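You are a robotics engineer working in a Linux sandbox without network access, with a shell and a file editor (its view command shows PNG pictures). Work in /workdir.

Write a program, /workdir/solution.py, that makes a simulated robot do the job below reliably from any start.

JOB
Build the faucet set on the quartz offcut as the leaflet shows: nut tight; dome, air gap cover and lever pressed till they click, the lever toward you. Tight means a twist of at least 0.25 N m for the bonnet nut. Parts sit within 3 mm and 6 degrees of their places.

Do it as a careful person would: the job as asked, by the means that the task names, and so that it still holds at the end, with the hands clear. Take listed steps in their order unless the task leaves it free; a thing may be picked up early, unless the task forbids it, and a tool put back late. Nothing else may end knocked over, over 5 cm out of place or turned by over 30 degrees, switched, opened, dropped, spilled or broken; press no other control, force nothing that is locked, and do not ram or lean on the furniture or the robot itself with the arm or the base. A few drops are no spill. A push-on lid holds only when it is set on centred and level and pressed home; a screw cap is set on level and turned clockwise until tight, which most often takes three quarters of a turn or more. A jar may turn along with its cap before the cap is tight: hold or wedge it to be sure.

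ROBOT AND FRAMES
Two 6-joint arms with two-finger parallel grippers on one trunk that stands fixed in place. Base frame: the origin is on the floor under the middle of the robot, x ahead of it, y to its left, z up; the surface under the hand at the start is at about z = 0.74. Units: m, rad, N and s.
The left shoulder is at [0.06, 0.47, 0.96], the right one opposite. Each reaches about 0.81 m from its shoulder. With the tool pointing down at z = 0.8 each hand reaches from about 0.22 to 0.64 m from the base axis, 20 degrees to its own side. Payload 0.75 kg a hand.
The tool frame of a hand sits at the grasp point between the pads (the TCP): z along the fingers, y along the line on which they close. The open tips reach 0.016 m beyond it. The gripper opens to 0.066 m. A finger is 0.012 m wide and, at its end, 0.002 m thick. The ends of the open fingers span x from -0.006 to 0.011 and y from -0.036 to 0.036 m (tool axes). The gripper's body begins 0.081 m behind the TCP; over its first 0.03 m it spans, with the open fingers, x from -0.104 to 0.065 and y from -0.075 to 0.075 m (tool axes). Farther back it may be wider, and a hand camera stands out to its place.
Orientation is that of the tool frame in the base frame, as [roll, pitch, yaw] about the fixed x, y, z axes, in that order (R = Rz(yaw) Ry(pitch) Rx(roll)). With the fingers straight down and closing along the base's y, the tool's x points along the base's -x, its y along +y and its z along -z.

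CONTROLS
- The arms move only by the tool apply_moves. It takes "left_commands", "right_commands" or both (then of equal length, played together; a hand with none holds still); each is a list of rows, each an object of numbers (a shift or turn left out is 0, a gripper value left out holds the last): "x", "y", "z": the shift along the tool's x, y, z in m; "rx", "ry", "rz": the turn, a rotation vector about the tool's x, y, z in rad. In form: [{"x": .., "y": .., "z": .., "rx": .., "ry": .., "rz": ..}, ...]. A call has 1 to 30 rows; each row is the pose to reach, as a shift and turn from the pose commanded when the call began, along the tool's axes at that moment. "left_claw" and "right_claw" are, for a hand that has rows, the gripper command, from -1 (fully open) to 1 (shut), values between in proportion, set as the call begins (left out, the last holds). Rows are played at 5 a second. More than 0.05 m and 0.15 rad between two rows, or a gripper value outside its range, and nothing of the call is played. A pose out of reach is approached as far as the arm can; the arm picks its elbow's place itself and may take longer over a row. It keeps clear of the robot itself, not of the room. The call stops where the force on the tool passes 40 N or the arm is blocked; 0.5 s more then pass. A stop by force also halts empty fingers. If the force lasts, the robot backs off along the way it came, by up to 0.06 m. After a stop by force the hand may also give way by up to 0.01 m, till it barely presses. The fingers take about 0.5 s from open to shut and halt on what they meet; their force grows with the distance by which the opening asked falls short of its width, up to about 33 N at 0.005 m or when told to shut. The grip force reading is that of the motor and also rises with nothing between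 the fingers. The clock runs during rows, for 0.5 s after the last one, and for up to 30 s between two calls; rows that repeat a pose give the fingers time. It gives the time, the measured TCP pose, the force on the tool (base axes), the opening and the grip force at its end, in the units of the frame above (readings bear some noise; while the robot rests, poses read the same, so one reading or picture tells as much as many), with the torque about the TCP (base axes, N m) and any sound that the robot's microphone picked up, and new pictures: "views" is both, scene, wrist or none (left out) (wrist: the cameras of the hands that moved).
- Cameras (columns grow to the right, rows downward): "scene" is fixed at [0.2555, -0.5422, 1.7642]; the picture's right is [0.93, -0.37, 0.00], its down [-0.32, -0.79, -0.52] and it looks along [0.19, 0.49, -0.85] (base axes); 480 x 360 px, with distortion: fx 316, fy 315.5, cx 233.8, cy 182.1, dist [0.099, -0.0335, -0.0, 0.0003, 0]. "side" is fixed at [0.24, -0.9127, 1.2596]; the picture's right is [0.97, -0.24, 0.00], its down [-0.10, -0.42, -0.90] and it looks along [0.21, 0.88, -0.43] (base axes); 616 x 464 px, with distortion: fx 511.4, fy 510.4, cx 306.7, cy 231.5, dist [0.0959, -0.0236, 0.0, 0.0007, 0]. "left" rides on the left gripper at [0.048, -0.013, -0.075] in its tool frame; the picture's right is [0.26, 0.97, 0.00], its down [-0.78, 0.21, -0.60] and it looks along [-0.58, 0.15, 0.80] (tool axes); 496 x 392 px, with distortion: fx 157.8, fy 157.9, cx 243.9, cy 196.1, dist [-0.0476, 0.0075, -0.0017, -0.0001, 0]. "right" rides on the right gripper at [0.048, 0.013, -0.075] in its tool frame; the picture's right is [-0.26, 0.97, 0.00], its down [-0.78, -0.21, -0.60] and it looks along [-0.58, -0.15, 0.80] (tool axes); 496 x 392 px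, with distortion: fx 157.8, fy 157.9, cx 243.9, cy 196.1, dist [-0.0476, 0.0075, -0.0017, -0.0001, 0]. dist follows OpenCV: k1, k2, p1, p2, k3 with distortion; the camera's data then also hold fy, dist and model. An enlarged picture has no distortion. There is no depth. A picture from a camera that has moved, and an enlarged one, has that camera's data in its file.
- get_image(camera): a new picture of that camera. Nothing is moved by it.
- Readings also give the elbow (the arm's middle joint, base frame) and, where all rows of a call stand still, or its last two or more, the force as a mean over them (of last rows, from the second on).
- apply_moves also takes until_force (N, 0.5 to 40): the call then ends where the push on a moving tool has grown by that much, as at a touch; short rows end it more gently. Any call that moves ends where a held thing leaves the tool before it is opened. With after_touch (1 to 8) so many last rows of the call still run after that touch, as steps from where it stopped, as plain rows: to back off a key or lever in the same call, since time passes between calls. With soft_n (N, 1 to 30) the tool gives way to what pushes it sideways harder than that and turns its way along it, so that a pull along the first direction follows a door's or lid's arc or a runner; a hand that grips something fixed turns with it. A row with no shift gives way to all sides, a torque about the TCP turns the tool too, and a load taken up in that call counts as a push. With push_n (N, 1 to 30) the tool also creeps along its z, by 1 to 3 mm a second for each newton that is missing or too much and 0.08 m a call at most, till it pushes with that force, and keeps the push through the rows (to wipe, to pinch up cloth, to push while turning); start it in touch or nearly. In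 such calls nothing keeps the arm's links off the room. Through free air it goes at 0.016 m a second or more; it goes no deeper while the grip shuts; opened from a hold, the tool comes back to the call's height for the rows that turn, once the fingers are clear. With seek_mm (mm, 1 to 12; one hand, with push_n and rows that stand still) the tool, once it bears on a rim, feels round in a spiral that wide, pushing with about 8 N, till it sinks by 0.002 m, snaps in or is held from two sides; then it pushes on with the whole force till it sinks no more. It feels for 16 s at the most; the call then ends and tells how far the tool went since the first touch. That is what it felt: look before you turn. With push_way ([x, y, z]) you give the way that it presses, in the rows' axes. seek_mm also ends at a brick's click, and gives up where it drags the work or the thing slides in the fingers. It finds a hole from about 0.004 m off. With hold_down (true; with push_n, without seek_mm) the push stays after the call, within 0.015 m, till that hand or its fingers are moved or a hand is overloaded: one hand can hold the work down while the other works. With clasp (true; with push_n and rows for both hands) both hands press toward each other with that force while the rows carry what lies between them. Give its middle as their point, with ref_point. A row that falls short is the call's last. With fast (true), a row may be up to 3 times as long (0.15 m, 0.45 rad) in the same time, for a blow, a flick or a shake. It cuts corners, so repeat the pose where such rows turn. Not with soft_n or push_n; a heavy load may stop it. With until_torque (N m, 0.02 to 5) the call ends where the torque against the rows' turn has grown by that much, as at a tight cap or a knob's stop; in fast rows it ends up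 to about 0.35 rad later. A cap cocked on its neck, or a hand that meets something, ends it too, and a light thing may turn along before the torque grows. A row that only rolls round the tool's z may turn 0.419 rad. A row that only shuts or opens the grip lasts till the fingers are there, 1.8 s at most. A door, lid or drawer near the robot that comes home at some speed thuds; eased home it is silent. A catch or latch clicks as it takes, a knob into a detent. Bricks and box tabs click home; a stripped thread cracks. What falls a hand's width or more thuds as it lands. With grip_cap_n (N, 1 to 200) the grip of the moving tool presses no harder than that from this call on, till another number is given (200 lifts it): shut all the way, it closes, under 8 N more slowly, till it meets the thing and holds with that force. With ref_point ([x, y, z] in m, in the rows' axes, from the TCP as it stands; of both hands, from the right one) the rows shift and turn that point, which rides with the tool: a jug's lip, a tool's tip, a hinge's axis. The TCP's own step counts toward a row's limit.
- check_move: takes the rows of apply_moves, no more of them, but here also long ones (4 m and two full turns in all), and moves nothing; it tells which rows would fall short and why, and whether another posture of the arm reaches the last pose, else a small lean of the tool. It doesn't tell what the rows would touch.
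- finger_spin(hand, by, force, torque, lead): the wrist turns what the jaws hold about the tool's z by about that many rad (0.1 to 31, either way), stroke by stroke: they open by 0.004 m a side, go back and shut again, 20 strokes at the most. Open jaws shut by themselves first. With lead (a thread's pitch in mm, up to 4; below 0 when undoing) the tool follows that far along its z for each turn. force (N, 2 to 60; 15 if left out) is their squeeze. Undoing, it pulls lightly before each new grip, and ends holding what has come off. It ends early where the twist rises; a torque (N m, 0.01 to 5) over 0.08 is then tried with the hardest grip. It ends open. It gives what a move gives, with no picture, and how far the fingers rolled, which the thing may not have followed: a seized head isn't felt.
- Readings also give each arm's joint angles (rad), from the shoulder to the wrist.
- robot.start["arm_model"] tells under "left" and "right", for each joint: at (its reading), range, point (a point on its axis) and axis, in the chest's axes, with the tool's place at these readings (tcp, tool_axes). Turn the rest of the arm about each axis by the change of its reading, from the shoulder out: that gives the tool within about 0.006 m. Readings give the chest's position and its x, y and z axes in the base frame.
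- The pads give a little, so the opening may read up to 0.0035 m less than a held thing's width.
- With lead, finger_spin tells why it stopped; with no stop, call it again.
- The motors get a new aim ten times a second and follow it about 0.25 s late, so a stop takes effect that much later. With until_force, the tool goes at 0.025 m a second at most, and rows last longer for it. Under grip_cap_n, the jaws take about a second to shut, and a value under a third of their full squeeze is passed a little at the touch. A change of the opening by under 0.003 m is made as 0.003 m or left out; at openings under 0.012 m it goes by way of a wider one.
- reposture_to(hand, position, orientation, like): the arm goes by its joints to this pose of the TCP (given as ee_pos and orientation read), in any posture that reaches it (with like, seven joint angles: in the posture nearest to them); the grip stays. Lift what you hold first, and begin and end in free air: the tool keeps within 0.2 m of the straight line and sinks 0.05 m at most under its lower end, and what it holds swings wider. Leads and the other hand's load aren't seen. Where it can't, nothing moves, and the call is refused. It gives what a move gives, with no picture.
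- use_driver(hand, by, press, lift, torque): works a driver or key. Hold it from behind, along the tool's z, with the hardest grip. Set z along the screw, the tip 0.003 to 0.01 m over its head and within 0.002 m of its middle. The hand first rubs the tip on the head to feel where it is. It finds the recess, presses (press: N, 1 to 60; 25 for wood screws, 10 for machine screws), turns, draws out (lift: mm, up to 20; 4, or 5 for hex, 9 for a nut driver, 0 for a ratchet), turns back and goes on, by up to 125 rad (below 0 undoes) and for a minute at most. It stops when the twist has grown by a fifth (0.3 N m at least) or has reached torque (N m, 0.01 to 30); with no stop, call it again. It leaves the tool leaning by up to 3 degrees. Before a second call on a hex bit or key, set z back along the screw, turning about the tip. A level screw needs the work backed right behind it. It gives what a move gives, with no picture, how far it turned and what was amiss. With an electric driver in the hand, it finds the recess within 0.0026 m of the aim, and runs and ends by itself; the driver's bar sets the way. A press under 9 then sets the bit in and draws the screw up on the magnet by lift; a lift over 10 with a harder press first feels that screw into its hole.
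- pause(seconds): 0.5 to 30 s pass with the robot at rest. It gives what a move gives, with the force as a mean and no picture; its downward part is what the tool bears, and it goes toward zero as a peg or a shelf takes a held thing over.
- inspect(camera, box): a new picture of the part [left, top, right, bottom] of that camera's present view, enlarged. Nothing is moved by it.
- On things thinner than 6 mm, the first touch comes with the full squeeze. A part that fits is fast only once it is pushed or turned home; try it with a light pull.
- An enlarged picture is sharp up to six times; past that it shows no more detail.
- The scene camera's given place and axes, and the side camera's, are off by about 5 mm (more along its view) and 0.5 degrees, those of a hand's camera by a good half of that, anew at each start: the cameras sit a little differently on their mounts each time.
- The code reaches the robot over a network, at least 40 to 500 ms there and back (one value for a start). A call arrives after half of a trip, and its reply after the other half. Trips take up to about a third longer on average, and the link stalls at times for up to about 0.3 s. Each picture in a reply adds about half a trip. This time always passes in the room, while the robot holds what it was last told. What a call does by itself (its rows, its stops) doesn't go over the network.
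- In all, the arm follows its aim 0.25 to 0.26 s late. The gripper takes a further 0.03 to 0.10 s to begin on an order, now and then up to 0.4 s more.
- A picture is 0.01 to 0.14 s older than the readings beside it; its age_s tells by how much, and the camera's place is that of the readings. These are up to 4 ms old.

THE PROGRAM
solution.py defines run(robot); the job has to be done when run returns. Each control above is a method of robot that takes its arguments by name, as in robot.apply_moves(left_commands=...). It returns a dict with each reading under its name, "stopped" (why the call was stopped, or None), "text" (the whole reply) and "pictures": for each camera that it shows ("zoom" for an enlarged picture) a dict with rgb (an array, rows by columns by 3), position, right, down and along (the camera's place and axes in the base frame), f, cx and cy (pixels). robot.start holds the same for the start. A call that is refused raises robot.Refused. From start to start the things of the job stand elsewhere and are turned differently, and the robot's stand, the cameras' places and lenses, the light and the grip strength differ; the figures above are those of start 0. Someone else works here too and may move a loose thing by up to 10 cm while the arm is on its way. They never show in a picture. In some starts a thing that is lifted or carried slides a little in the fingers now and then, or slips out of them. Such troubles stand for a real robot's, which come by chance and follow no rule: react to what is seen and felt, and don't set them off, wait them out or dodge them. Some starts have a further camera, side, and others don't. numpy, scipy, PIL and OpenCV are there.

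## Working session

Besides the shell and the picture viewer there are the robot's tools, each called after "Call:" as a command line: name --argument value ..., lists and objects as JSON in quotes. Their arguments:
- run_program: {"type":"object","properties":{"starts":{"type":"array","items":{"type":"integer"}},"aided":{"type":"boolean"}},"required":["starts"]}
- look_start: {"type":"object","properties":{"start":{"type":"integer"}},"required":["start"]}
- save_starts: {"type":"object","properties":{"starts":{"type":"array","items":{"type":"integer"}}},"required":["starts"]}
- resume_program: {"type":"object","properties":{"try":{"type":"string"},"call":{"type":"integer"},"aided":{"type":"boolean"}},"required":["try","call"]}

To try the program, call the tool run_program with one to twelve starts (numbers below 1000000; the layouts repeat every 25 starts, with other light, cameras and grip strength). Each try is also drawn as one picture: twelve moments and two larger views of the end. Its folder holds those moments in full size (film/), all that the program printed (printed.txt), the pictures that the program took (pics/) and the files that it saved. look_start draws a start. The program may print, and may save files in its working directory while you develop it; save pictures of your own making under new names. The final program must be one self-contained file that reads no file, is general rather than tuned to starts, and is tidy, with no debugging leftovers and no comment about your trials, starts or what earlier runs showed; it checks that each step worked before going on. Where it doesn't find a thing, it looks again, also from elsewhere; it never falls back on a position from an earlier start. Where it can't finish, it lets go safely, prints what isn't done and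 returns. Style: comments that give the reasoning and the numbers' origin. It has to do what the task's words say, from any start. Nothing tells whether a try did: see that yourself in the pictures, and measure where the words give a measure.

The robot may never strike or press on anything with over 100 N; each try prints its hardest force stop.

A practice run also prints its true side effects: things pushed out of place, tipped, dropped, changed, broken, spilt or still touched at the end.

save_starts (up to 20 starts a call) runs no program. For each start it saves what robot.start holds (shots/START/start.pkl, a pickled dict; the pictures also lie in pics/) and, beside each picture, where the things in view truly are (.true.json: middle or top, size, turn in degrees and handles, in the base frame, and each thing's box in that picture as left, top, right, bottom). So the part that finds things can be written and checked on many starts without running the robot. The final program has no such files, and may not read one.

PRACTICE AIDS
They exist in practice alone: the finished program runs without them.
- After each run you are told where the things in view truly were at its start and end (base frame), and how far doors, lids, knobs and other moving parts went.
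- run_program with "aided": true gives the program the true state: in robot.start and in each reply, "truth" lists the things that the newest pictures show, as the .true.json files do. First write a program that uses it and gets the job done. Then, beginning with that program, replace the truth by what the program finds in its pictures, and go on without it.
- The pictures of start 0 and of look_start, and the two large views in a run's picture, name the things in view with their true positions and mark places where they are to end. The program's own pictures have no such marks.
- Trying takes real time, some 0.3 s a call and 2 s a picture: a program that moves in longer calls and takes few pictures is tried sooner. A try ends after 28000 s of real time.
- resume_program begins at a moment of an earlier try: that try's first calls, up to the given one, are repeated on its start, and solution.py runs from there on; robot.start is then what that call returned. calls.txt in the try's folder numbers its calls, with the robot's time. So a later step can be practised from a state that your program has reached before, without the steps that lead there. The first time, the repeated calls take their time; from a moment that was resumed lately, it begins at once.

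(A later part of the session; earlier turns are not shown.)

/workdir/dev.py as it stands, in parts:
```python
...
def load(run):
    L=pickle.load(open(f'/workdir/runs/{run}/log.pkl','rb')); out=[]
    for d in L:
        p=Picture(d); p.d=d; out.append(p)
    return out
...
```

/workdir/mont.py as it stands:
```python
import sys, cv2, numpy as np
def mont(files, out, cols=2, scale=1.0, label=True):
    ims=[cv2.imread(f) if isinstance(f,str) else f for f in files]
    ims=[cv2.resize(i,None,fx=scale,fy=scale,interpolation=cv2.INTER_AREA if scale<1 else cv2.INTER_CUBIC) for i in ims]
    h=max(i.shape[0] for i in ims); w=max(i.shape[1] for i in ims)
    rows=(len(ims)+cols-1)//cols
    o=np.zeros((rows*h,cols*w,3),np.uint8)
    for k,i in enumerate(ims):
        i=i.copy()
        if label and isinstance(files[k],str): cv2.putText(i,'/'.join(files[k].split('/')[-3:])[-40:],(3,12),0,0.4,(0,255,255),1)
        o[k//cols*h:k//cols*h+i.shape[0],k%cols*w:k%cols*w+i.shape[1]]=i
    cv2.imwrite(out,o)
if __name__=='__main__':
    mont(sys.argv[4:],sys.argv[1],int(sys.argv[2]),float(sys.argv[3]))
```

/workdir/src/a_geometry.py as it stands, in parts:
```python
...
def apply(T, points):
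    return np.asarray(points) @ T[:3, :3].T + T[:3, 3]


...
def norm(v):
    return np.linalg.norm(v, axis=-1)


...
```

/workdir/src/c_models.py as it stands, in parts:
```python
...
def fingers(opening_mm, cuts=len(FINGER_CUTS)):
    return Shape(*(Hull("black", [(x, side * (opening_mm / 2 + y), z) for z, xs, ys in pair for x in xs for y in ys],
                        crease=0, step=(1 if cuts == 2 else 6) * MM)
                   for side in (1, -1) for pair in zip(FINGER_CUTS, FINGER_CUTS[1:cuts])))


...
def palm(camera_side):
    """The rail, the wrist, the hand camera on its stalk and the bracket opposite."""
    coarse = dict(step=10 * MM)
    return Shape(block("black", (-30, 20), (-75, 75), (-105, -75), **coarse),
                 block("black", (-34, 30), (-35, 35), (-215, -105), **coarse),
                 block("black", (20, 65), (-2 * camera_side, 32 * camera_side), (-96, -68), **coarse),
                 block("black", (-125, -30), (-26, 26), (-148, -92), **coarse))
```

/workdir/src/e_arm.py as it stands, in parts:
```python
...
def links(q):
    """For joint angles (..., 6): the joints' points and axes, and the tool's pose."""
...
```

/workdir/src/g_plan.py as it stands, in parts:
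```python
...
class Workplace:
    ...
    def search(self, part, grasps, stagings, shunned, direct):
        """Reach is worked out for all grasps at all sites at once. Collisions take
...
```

```bash
cd /workdir && cat > t5.py <<'E'
from dev import *
import re
o=pickle.load(open('runs/017_start2/map.pkl','rb'))
n=0
for s,root,Q,r in o:
    if 'at its end' in r or "can't take" in r:
        n+=1
        if n<7: print(r[:260]); print('   ',Q[-1].round(2))
good=[];bad=[]
for s,root,Q,r in o:
    m=re.search(r"row ([\d, ]+) \(row (\d+): (.*?);",r)
    k=int(m.group(1).split(',')[0]) if m else 31
    P=np.vstack([fingers(66).hull[::6]]+[h.corners for h in palm(1 if s=='right' else -1).solids])
    for j,lst in ((k-2,good),(k-1,bad)):
        if j<0 or (lst is bad and (not m or 'body' not in m.group(3))): continue
        pts,ax,T=links(Q[j]); lst.append((apply(root@T,P),apply(root,pts[3])))
def dist(P,xb,zb):
    d=np.c_[P[:,0]-xb,P[:,2]-zb]; return (norm(np.maximum(d,0))+np.minimum(d.max(1),0)).min()
for xb in (0.12,0.14,0.16,0.18,0.2):
  for zb in (0.74,0.76,0.78,0.8,0.82):
    g=np.array([dist(P,xb,zb) for P,w in good]); b=np.array([dist(P,xb,zb) for P,w in bad])
    print(xb,zb,'bad',np.percentile(b,[10,50,80,90,95,100]).round(3),'good below bad90',(g<np.percentile(b,90)).mean().round(2))
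E
timeout 100 python3 t5.py
```

```text
right hand would fall short: row 23, 24, 25, 26, 27, 28, 29, 30 (row 23: joint 6 at its end (1 is at the shoulder); short by 0.003 m and 1.728 rad; another posture of the arm reaches the last pose)
    [0.13 0.29 2.56 1.54 0.69 2.4 ]
right hand would fall short: row 29, 30 (row 29: joint 2 at its end (1 is at the shoulder); short by 0.013 m and 4.939 rad; another posture of the arm reaches the last pose)
    [ 1.26  0.91  0.95 -0.62  1.02 -2.3 ]
right hand would fall short: row 25, 26, 27, 28, 29, 30 (row 25: joint 4 at its end (1 is at the shoulder); short by 0.003 m and 0.611 rad; another posture of the arm reaches the last pose)
    [ 0.25 -0.26  2.68  2.48  0.54  1.37]
right hand would fall short: row 27, 28, 29, 30 (row 27: the arm can't take that pose from this posture; short by 0.003 m and 2.321 rad; another posture of the arm reaches the last pose)
    [-0.4   0.46  2.51  1.57  0.99  1.25]
right hand would fall short: row 25, 26, 27, 28, 29, 30 (row 25: joint 6 at its end (1 is at the shoulder); short by 0.002 m and 1.1 rad; another posture of the arm reaches the last pose)
    [ 1.42  0.37  1.68 -0.61  1.76 -2.76]
right hand would fall short: row 23, 24, 25, 26, 27, 28, 29, 30 (row 23: joint 6 at its end (1 is at the shoulder); short by 0.005 m and 1.78 rad; another posture of the arm reaches the last pose)
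    [-1.18  0.06  2.28  0.24  1.64  2.26]
0.12 0.74 bad [0.057 0.093 0.103 0.107 0.156 0.225] good below bad90 0.09
0.12 0.76 bad [0.053 0.077 0.088 0.094 0.137 0.207] good below bad90 0.1
0.12 0.78 bad [0.05  0.064 0.074 0.086 0.118 0.19 ] good below bad90 0.12
0.12 0.8 bad [0.041 0.056 0.065 0.076 0.099 0.173] good below bad90 0.13
0.12 0.82 bad [0.028 0.048 0.06  0.066 0.085 0.157] good below bad90 0.12
0.14 0.74 bad [0.041 0.08  0.097 0.101 0.152 0.217] good below bad90 0.12
0.14 0.76 bad [0.034 0.067 0.078 0.081 0.132 0.198] good below bad90 0.1
0.14 0.78 bad [0.032 0.053 0.061 0.071 0.112 0.18 ] good below bad90 0.11
0.14 0.8 bad [0.026 0.04  0.048 0.063 0.093 0.163] good below bad90 0.13
0.14 0.82 bad [0.017 0.031 0.042 0.052 0.073 0.145] good below bad90 0.13
0.16 0.74 bad [0.03  0.066 0.092 0.097 0.149 0.211] good below bad90 0.15
0.16 0.76 bad [0.016 0.054 0.073 0.079 0.13  0.191] good below bad90 0.13
0.16 0.78 bad [0.012 0.04  0.055 0.059 0.11  0.172] good below bad90 0.11
0.16 0.8 bad [0.01  0.028 0.036 0.051 0.09  0.154] good below bad90 0.14
0.16 0.82 bad [0.004 0.015 0.024 0.042 0.07  0.136] good below bad90 0.14
0.18 0.74 bad [0.018 0.057 0.091 0.097 0.144 0.206] good below bad90 0.17
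0.18 0.76 bad [0.004 0.039 0.071 0.077 0.124 0.186] good below bad90 0.16
0.18 0.78 bad [-0.005  0.029  0.052  0.057  0.106  0.167] good below bad90 0.14
0.18 0.8 bad [-0.008  0.015  0.035  0.039  0.087  0.147] good below bad90 0.13
0.18 0.82 bad [-0.01   0.004  0.016  0.028  0.07   0.128] good below bad90 0.14
0.2 0.74 bad [0.01  0.055 0.091 0.097 0.14  0.203] good below bad90 0.21
0.2 0.76 bad [-0.003  0.035  0.071  0.077  0.12   0.183] good below bad90 0.2
0.2 0.78 bad [-0.016  0.017  0.051  0.057  0.101  0.163] good below bad90 0.17
0.2 0.8 bad [-0.025  0.008  0.032  0.037  0.081  0.143] good below bad90 0.15
0.2 0.82 bad [-0.028 -0.005  0.014  0.019  0.062  0.124] good below bad90 0.14
```

```bash
cd /workdir && cat src/d_vision.py src/f_search.py
```

```text
# ----------------------------------------------------------------------------
# Pictures, and fitting a solid's edges to them
# ----------------------------------------------------------------------------

SLOPE_UNIT = np.float32(1e-4)      # slopes of brightness are kept as 16-bit multiples of this


def sample(image, pixels):
    """The image's values at pixels (..., 2), interpolated."""
    flat = pixels.reshape(-1, 2).astype(np.float32)
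    padded = np.vstack([flat, np.zeros((-len(flat) % 512 or 512, 2), np.float32)]).reshape(-1, 512, 2)
    values = cv2.remap(image, padded, None, cv2.INTER_LINEAR, borderMode=cv2.BORDER_REPLICATE)
    return values.reshape(-1, *image.shape[2:])[:len(flat)].reshape(pixels.shape[:-1] + image.shape[2:])


def ramp(x, low, high):
    return np.clip((x - low) / (high - low), 0, 1)


def mirrors_wood(normals, rays):
    """Where chrome shows the table or the furniture; elsewhere it shows the grey room."""
    return rays[..., 2] - 2 * np.sum(rays * normals, -1) * normals[..., 2] < 0.35


class Camera:
    """An undistorted camera. Its pose has x to the right, y down and z along
    the view; `scene` lists what may hide other things."""

    def __init__(self, T, f, centre, size):
        self.T, self.f, self.centre, self.size, self.scene = T, f, np.array(centre), np.array(size), []

    @property
    def eye(self):
        return self.T[:3, 3]

    def project(self, points):
        local = (points - self.eye) @ self.T[:3, :3]
        return self.centre + self.f * local[..., :2] / np.maximum(local[..., 2:], 1e-4)

    def rays(self, pixels):
        flat = (pixels - self.centre) / self.f
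        return np.concatenate([flat, np.ones_like(flat[..., :1])], -1) @ self.T[:3, :3].T

    def at_height(self, pixels, z):
        """The points at the height z that show at these pixels."""
        rays = self.rays(pixels)
        return self.eye + rays * ((z - self.eye[2]) / np.minimum(rays[..., 2], -0.05))[..., None]

    def inside(self, pixels, border=2):
        return np.all((pixels > border) & (pixels < self.size - 1 - border), -1)

    def seen(self, shape, T, points, outward):
        # Lifted off their own surface, so that this can't hide them.
        lifted = points + 0.2 * MM * outward + 0.5 * MM * unit(self.eye - points)
        return unhidden(self.eye, lifted, [(shape, T)] + self.scene)

    def contour(self, shape, T, limit=500):
        """The shape's visible edges: points, pixels, unit normals in the
        picture (outward on the outline), weights and rows in shape.edges."""
        E = shape.edges
        to_eye = (self.eye - T[:3, 3]) @ T[:3, :3] - E[:, :3]
        front_a, front_b = (np.einsum("ij,ij->i", to_eye, E[:, k:k + 3]) > 0 for k in (6, 9))
        weight = np.where(front_a != front_b, np.maximum(E[:, 12], 0.7), E[:, 12] * front_a)
        rows = np.flatnonzero(weight > 0)
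        rows = rows[self.inside(self.project(apply(T, E[rows, :3])))]
        rows = rows[::1 + len(rows) // (2 * limit)]
        outward = unit(E[rows, 6:9] + E[rows, 9:12]) @ T[:3, :3].T
        points = apply(T, E[rows, :3])
        clear = self.seen(shape, T, points, outward)
        rows, points, outward = rows[clear], points[clear], outward[clear]
        pixels = self.project(points)
        along = unit(self.project(points + 1e-4 * E[rows, 3:6] @ T[:3, :3].T) - pixels)
        normals = along[:, ::-1] * [1, -1]
        flipped = np.einsum("ij,ij->i", normals, self.project(points + 1e-4 * outward) - pixels) < 0
        return points, pixels, np.where(flipped[:, None], -normals, normals), weight[rows], rows

    def surface(self, shape, T):
        """The visible rows of shape.skin, placed at T, and the area that each shows the camera."""
        skin = transformed(shape.skin, T)
        facing = np.einsum("ij,ij->i", unit(self.eye - skin[:, :3]), skin[:, 3:6])
        rows = np.flatnonzero((facing > 0.15) & self.inside(self.project(skin[:, :3])))
        rows = rows[self.seen(shape, T, skin[rows, :3], skin[rows, 3:6])]
        return rows, skin[rows], facing[rows] * skin[rows, 6]


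class Picture(Camera):
    """An enlarged (hence undistorted) picture."""

    def __init__(self, data):
        axes = Rotation.from_matrix(np.column_stack([data["right"], data["down"], data["along"]])).as_matrix()
        super().__init__(pose(data["position"], axes), data["f"], (data["cx"], data["cy"]), data["rgb"].shape[1::-1])
        self.rgb = data["rgb"]
        # Ratios make contrast independent of the exposure. Shadows change only
        # the first of the three tones, so the two colour tones count for more.
        smooth = cv2.GaussianBlur(data["rgb"].astype(np.float32), (0, 0), 1.1) + 12
        mix = np.float32([[1 / 3, 1 / 3, 1 / 3], [1, 0, -1], [-0.5, 1, -0.5]])
        level = cv2.GaussianBlur(smooth, (0, 0), 5)
        self.slopes = [np.int16(cv2.Sobel(smooth, cv2.CV_32F, i, 1 - i, scale=1 / 8) / level @ mix.T * [1, 1.5, 1.5] / SLOPE_UNIT)
                       for i in (1, 0)]
        # Colours are taken relative to the wood, which cancels the camera's cast.
        # From there grey lies at -0.28 in warmth, brass at 0.55 and blue at -1.1.
        tones = np.log(smooth) @ mix.T
        wood = tones[(tones[..., 0] > 4) & (tones[..., 1] > 0.14) & (tones[..., 1] < 0.6)]
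        light, warm, green = np.moveaxis(tones - np.float32(np.median(wood, 0) if len(wood) > 2000 else [0, 0.3, 0.06]), -1, 0)
        grey = ramp(-warm, 0.08, 0.2) * ramp(warm, -0.7, -0.5) * ramp(np.abs(green + 0.04), 0.14, 0.08)
        # White plastic is brighter than the wood beside it, in the same shade; chrome only where it glints.
        wooden = ramp(np.abs(warm), 0.15, 0.08) + 1e-3
        white = grey * ramp(light - cv2.blur(light * wooden, (31, 31)) / cv2.blur(wooden, (31, 31)), 0, 0.15)
        self.colours = np.array([grey - 0.3 * white, 0.4 * grey + 0.6 * white,
                                 ramp(warm, 0.22, 0.36) * ramp(green, 0.05, 0.1),
                                 ramp(-warm, 0.5, 0.7) * ramp(green, -0.26, -0.18),
                                 ramp(-green, 0.15, 0.3) * ramp(warm, -0.35, -0.1), ramp(-light, 0.6, 1)], np.float16)
        self.free = np.ones(light.shape, bool)

    def claim(self, scene):
        """Sets aside the pixels that known things cover, so that nothing else is seen in them."""
        coarse = np.stack(np.meshgrid(*(np.arange(0.5, n, 2) for n in self.size)), -1)
        free = unhidden(self.eye, self.eye + 2 * self.rays(coarse.reshape(-1, 2)), scene).reshape(coarse.shape[:2])
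        self.free &= cv2.resize(cv2.erode(free.astype(np.uint8), None), tuple(self.size.tolist())) > 0
        self.colours *= self.free

    def colouring(self, shape, T):
        """The visible area of each colour, and how much of it shows that colour."""
        rows, skin, facing = self.surface(shape, T)
        facing[shape.chrome[rows] & mirrors_wood(skin[:, 3:6], unit(skin[:, :3] - self.eye))] = 0
        u, v = self.project(skin[:, :3]).round().astype(int).T
        found = self.colours[shape.colours[rows], v, u]
        return np.array([np.bincount(shape.colours[rows], weights, DARK + 1) for weights in (facing, facing * found)], float)

    def edges_across(self, pixels, normals, reach):
        """Along each normal, the offsets of the edges that run square to it,
        and their strengths from 0 to 1."""
        offsets = np.arange(-reach - 1, reach + 2)
        at = pixels[:, None] + offsets[:, None] * normals[:, None]
        dx, dy = (sample(slope, at) * SLOPE_UNIT for slope in self.slopes)
        nx, ny = normals[:, 0, None, None], normals[:, 1, None, None]
        across, along = norm(dx * nx + dy * ny), norm(dy * nx - dx * ny)
        before, here, after = across[:, :-2], across[:, 1:-1], across[:, 2:]
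        peak = (here >= before) & (here > after) & self.inside(at[:, 1:-1], 1)
        # Grain gives about 0.005 a pixel, chrome's side against the board 0.02.
        square = np.maximum(here - 2 * along[:, 1:-1], 0)
        strength = peak * square / (here + 0.02)
        fraction = 0.5 * (before - after) / np.minimum(before - 2 * here + after, -1e-9)
        keep = np.argsort(-strength, 1)[:, :6]
        return (np.take_along_axis(offsets[1:-1] + np.clip(fraction, -0.5, 0.5), keep, 1),
                np.take_along_axis(strength, keep, 1))

    def motion(self, points, normals, pivot):
        """Pixels along the normals for a small shift and turn about the pivot."""
        local = (points - self.eye) @ self.T[:3, :3]
        g = np.column_stack([normals, -np.einsum("ij,ij->i", normals, local[:, :2]) / local[:, 2]])
        g = (g * self.f / local[:, 2:]) @ self.T[:3, :3].T
        return np.hstack([g, np.cross(points - pivot, g)])

    def support(self, shape, T, width=1.5):
        """How much of the shape's contour lies on edges (0 to 1), and how many
        samples of it are in sight."""
        _, pixels, normals, weight, _ = self.contour(shape, T)
        if len(pixels) < 8:
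            return 0.0, len(pixels)
        offsets, strength = self.edges_across(pixels, normals, int(3 * width))
        found = (strength * np.exp(-0.5 * (offsets / width) ** 2)).max(1)
        return float(found @ weight / weight.sum()), len(pixels)

    def align(self, shape, T, reach):
        """T, shifted across the view by up to so many pixels to put its contour on edges."""
        _, pixels, normals, weight, _ = self.contour(shape, T, 150)
        if not len(pixels):
            return T
        shifts = np.mgrid[-reach:reach + 1:2, -reach:reach + 1:2].reshape(2, -1).T
        at = pixels + shifts[:, None]
        dx, dy = (sample(cv2.GaussianBlur(slope, (0, 0), 1.5), at) * SLOPE_UNIT for slope in self.slopes)
        nx, ny = normals[:, :1], normals[:, 1:]
        across, along = norm(dx * nx + dy * ny), norm(dy * nx - dx * ny)
        best = shifts[np.argmax(((across - along) / (across + along + 0.015) * self.inside(at)) @ weight)]
        return moved(T, self.T[:3, :2] @ best * ((apply(T, shape.middle) - self.eye) @ self.T[:3, 2]) / self.f)


def doubt(shift, turn):
    """Information matrix for standard deviations (a number or one an axis)."""
    return np.diag(1 / np.r_[np.broadcast_to(shift, 3), np.broadcast_to(turn, 3)] ** 2)


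def doubt_about(frame, T, shift, turn):
    """Like doubt, for the pose T, but with shifts and turns taken in another frame."""
    lever = np.eye(6)
    lever[:3, 3:] = np.cross(np.eye(3), frame[:3, 3] - T[:3, 3]).T
    lever = np.kron(np.eye(2), frame[:3, :3].T) @ lever
    return lever.T @ doubt(shift, turn) @ lever


def fit(pictures, shape, T, prior, widths=(8, 4, 2, 1.2), expected=None):
    """Moves the pose T till the shape's contours lie on the pictures' edges.

    Each contour point is drawn to the edges near it, within a width (pixels)
    that shrinks round by round; the prior ties the pose to the expected one.
    Returns the pose and its information matrix.
    """
    expected = T if expected is None else expected
    information = prior
    for width in widths:
        parts = []
        for picture in pictures:
            points, pixels, normals, weight, _ = picture.contour(shape, T)
            if len(points):
                # Neighbouring samples share their errors: a picture counts as 60 of them.
                parts.append((picture.motion(points, normals, T[:3, 3]), weight * min(1, 60 / weight.sum()),
                              *picture.edges_across(pixels, normals, int(2.5 * width) + 2)))
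        if not parts:
            break
        J, weight, offsets, strength = (np.concatenate(column) for column in zip(*parts))
        away, step = difference(T, expected), np.zeros(6)
        for w in np.linspace(width, max(0.55 * width, 1.0), 6):
            pull = strength ** 2 * np.exp(-0.5 * ((offsets - (J @ step)[:, None]) / w) ** 2)
            total = pull.sum(1)
            trust = weight * total / (total + 0.12) / (0.5 * w) ** 2
            information = prior + J.T @ (trust[:, None] * J)
            step = np.linalg.solve(information, J.T @ (trust * (pull * offsets).sum(1) / (total + 1e-9)) - prior @ away)
        T = moved(T, step[:3], step[3:])
    return T, information




# ----------------------------------------------------------------------------
# Finding parts: every way a part can rest is tried at every pixel of its
# colour, and the best tries are fitted and weighed against each other
# ----------------------------------------------------------------------------

SAMPLES = 40
# Directions spread evenly over the sphere, some 16 degrees apart.
HEIGHTS = np.linspace(-1, 1, 162)
DIRECTIONS = spin(Z, 2.39996 * np.arange(162))[..., 0] * np.sqrt(1 - HEIGHTS ** 2)[:, None] + HEIGHTS[:, None] * Z


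@lru_cache(maxsize=None)
def template(shape, direction):
    """Even samples of what shows from one of DIRECTIONS: of the edges (place,
    direction) and of the skin (place, normal, colour, whether it is chrome)."""
    def drawn(weights):
        return np.searchsorted(np.cumsum(weights), (np.arange(SAMPLES) + 0.5) / SAMPLES * weights.sum())

    way = DIRECTIONS[direction]
    camera = Camera(pose(shape.middle + 0.35 * way, rot(swing(Z, -way))), 1, (10, 10), (20, 20))
    *_, weights, edges = camera.contour(shape, IDENTITY, 150)
    skin, _, facing = camera.surface(shape, IDENTITY)
    skin = skin[drawn(facing)]
    return np.column_stack([shape.edges[edges[drawn(weights)], :6], shape.skin[skin, :6], shape.colours[skin],
                            shape.chrome[skin]]).astype(np.float32)


@lru_cache(maxsize=None)
def stances(shape):
    """The turns in which a shape may rest, a few mm apart at its ends."""
    leaning = [rot(t * DEG * unit([-66, 0, 74])) for t in range(-60, 61, 30)]
    turns, step = {
        # On its stands or on the socket and the nozzle, either of which may be off the board; or on its side.
        SPOUT: ([rot(-t * DEG * Y) for t in (0, 14, 20)] + [rot(t * DEG * X) for t in (90, -90)], 3),
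        LEVER: ([rot(t * DEG * X) for t in (0, 90, -90, 180)], 5),
        # Upright in its holder, on either side, or propped on the ends of its tube and nozzle.
        PUMP: ([np.eye(3)] + [rot(t * DEG * X) for t in (95, -95, 116, -116)] + [rot(-45 * DEG * Y) @ R for R in leaning], 7.5),
        CARTRIDGE: ([np.eye(3), rot(90 * DEG * Y)], 10),
        COVER: ([np.eye(3), rot(90 * DEG * Y), rot(180 * DEG * Y)], 10),
    }.get(shape, ([np.eye(3), rot(21 * DEG * Y)], 30))      # flat, or across the board's edge
    R = np.concatenate([spin(Z, np.arange(0, 360, step) * DEG) @ turn for turn in turns])
    if shape not in (SPOUT, LEVER, PUMP):
        R = R[np.unique(R[..., 2].round(3) + 0.0, axis=0, return_index=True)[1]]
    return R, (R[:, 2] @ shape.hull.T).min(1)


def dropped(shape, T):
    """T raised or lowered till the shape just touches the board or the table."""
    points = apply(T, shape.hull)
    return raised(T, (floor(points) - points[:, 2]).max())


def scan(picture, shapes, tile=40, margin=280):
    """Likely poses of the shapes in one picture: (score, shape, pose, picture, pixel)."""
    # Layers for the templates to be laid on: edges in 8 directions, the colours, and an empty one.
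    dx, dy = (slope * SLOPE_UNIT for slope in picture.slopes)
    slopes = [norm(dx * np.cos(a) + dy * np.sin(a)) for a in np.arange(8, dtype=np.float32) * np.pi / 8]
    strengths = [np.maximum(across - slopes[k - 4], 0) / (across + 0.02) * picture.free for k, across in enumerate(slopes)]
    layers = [cv2.GaussianBlur(s, (0, 0), 1.3) - cv2.blur(s, (25, 25)) for s in strengths] + list(picture.colours)
    layers = np.pad(np.array(layers, np.float16), ((0, 1), (margin, margin), (margin, margin)))
    strides = np.array([1, layers.shape[2], layers[0].size])
    stride = int(np.clip(2.6 * MM * picture.f / (picture.eye[2] - BOARD_TOP * MM), 2, 6))
    found = []
    for shape in shapes:
        R, lowest = stances(shape)
        colour, each = np.bincount(shape.colours).argmax(), np.arange(len(R))
        spots = np.argwhere(picture.colours[colour, ::stride, ::stride].T > 0.6) * stride
        spots = spots[np.all(np.abs(picture.at_height(spots, BOARD_TOP * MM)[:, :2] - [0.02, 0]) < [0.36, 0.62], 1)]
        for corner in np.unique(spots // tile, axis=0):
            # Within a tile the view changes too little to matter.
            pixels = spots[np.all(spots // tile == corner, 1)]
            if len(pixels) < 4:
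                continue
            middle = pixels.mean(0)
            ray = unit(picture.rays(middle))
            table = np.array([template(shape, k) for k in (-ray @ R @ DIRECTIONS.T).argmax(1)])
            edges, along, skin, normals = (table[..., k:k + 3] @ R.swapaxes(1, 2) for k in (0, 3, 6, 9))
            shown = ~((table[..., 13] > 0) & mirrors_wood(normals, ray))
            # The sample that is laid on the pixel: one of the right colour that faces the camera.
            anchors = skin[each, (shown * (table[..., 12] == colour) * (1 - normals @ ray + normals[..., 2])).argmax(1)]
            heights = anchors[:, 2] - lowest + floor(picture.at_height(middle, -0.04))
            origins = (picture.at_height(middle, heights) - anchors)[:, None]
            at = picture.project(origins + edges)
            turn = bearing(picture.project(origins + edges + 1e-3 * along) - at) / np.pi * 8 + 4
            layer = np.hstack([turn.round() % 8, np.where(shown, 8 + table[..., 12], len(layers) - 1)])
            at = np.clip(np.hstack([at, picture.project(origins + skin)]) - middle, -margin, margin - 1)
            index = (np.dstack([at.round(), layer]) @ strides).astype(int)
            weights = np.repeat(np.column_stack([np.full(len(R), 2.5 / SAMPLES), 1 / (shown.sum(1) + 3)]), SAMPLES, 1)
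            scores = np.array([(layers.take(index + k) * weights).sum(1) for k in (pixels + margin) @ strides[:2]]).T
            for k in np.argsort(-scores.max(1))[:4]:
                pixel = pixels[scores[k].argmax()]
                T = dropped(shape, pose(picture.at_height(pixel, heights[k]) - anchors[k], R[k]))
                T = pose(picture.at_height(pixel, T[2, 3] + anchors[k, 2]) - anchors[k], R[k])
                found.append((scores[k].max(), shape, T, picture, pixel))
    return found


def likeness(pictures, shape, T):
    """How well pictures bear out a pose, edges and colours counting for 1 each,
    and the area in which they do. A mere corner of a part in view isn't believed."""
    support, count = np.array([picture.support(shape, T) for picture in pictures]).T
    area, agreed = sum(picture.colouring(shape, T).sum(1) for picture in pictures)
    return support @ count / (count.sum() + 20) + agreed / (area + 30 * MM * MM), area


def alike(shape, A, B):
    """Whether two poses are about the same."""
    axes = [0, 2] if shape in (SPOUT, LEVER, PUMP) else [2]
    return norm(apply(A, shape.middle) - apply(B, shape.middle)) < 12 * MM and norm((A - B)[:3, axes].T).max() < 0.3


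def rested(shape, T):
    """T set exactly upright or level where a flat top leaves it no other way
    to be, and how far the pose may then be doubted."""
    points = apply(T, shape.hull)
    levels = floor(points[points[:, 2] < points[:, 2].min() + 6 * MM])
    tilt = np.arccos(np.clip(T[2, 2], -1, 1))
    exact = np.round(tilt / (np.pi / 2)) * np.pi / 2
    middle = apply(T, shape.middle)
    if shape in (SPOUT, PUMP) or np.ptp(levels) > 0 or abs(tilt - exact) > 14 * DEG or (shape is LEVER and exact):
        return T, doubt_about(pose(middle), T, [0.005, 0.005, 0.003], [0.06, 0.06, 0.1])
    T = orbit(T, middle, (exact - tilt) * unit(np.cross(Z, T[:3, 2])))
    bare = levels[0] - 12 * MM < points[:, 2].min() < levels[0] + 12 * MM and norm((STANDS.cloud - middle)[:, :2]).min() > 0.015
    T = dropped(shape, T) if bare else T
    turns = [0.015, 0.015, 0.1] if exact != np.pi / 2 else [0.015, 0.1, 0.1]
    frame = pose(middle, spin(Z, bearing(T[:3, 2]) + np.pi / 2))
    return T, doubt_about(frame, T, [0.005, 0.005, 0.001 if bare else 0.003], turns)


def key_shown(pictures, T):
    """How much of the cartridge's red key is in sight at the pose T, and how much of that is red (mm^2)."""
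    return sum(picture.colouring(CARTRIDGE, T)[:, RED] for picture in pictures) / MM ** 2


def keyed(pictures, T):
    """The cartridge's pose T, turned about its axis to match the red key and the square stem."""
    def merit(turn):
        U = T @ pose(R=spin(Z, turn))
        support = sum(picture.support(CARTRIDGE, U)[0] for picture in pictures)
        return key_shown(pictures, U) @ [-1, 2.5] + 100 * support - 0.1 * abs(turn)

    return T @ pose(R=spin(Z, max(np.arange(-180, 180, 10) * DEG, key=merit)))


def recognise(pictures, shapes, guesses=()):
    """Yields (shape, pose) for those of the shapes that are found. The one that
    explains most goes first, and claims its pixels from the rest."""
    def judged(shape, T, views):
        like, area = likeness(views, shape, T)
        return dict(shape=shape, T=T, views=views, like=like, gain=(like - 0.75) * area)

    shapes, tried, fitted = list(shapes), [], []
    finds = sorted((find for picture in pictures for find in scan(picture, set(shapes))), key=lambda find: -find[0])
    finds = [(9, shape, T, None, (0, 0)) for shape, T in guesses] + finds
    while shapes:
        for score, shape, T, picture, (u, v) in finds:
            if (score > 0.6 and shape in shapes and (picture is None or picture.free[v, u])
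                    and sum(f["shape"] is shape for f in fitted) < 6
                    and not any(other is shape and alike(shape, T, U) for other, U in tried)):
                middle = pose(apply(T, shape.middle))
                prior = doubt_about(middle, T, [0.01, 0.01, 0.005], [0.15, 0.15, 0.2])
                views = [p for p in pictures if p.inside(p.project(middle[:3, 3]), -2 * p.f * shape.radius)] or pictures
                U = fit([picture], shape, T, prior, (4, 2.5, 1.5))[0] if picture else T
                U = fit(views, shape, U, prior, (6, 4, 2, 1.2), T)[0]
                tried += [(shape, T), (shape, U)]
                fitted.append(judged(shape, U, views))
        best = max(fitted, key=lambda f: f["gain"], default=None)
        if best is None or best["like"] < 0.8:
            return
        shape, views = best["shape"], best["views"]
        T = keyed(views, best["T"]) if shape is CARTRIDGE else best["T"]
        T = fit(views, shape, *rested(shape, T), (3, 2, 1.2))[0]
        note("   found", shape=SHAPES[id(shape)], like=best["like"], next=[round(f["gain"] / best["gain"], 2) for f in fitted if f["shape"] is shape and not alike(shape, T, f["T"])], T=np.r_[apply(T, shape.middle) * 1000, np.arccos(T[2, 2]) / DEG, bearing(T[:3, 0]) / DEG])
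        yield shape, T
        shapes.remove(shape)
        for picture in views:
            picture.claim([(shape, T)])
            picture.scene.append((shape, T))
        fitted = [judged(f["shape"], f["T"], f["views"]) if norm((f["T"] - T)[:3, 3]) < 0.25 else f for f in fitted
                  if f["shape"] in shapes and not alike(shape, T, f["T"])]
        fitted = [f for f in fitted if f["like"] > 0.8]


def leaflet_place(pictures):
    """The leaflet's pose: where along the board its lower part shows no wood."""
    sheet = np.array([(190 + 0.56 * h, y, h - 67) for h in (10, 30, 50, 70) for y in range(-210, 211, 10)]) * MM
    shifts = np.arange(-300, 301, 5)[:, None] * MM * Y
    score = -norm(shifts)
    for picture in pictures:
        pixels = picture.project(sheet + shifts[:, None])
        u, v = np.moveaxis(np.clip(pixels, 0, picture.size - 1).astype(int), -1, 0)
        score = score + ((picture.colours[GREY, v, u] - 0.4) * (picture.free[v, u] & picture.inside(pixels))).sum(1)
    return pose(shifts[score.argmax()])
```

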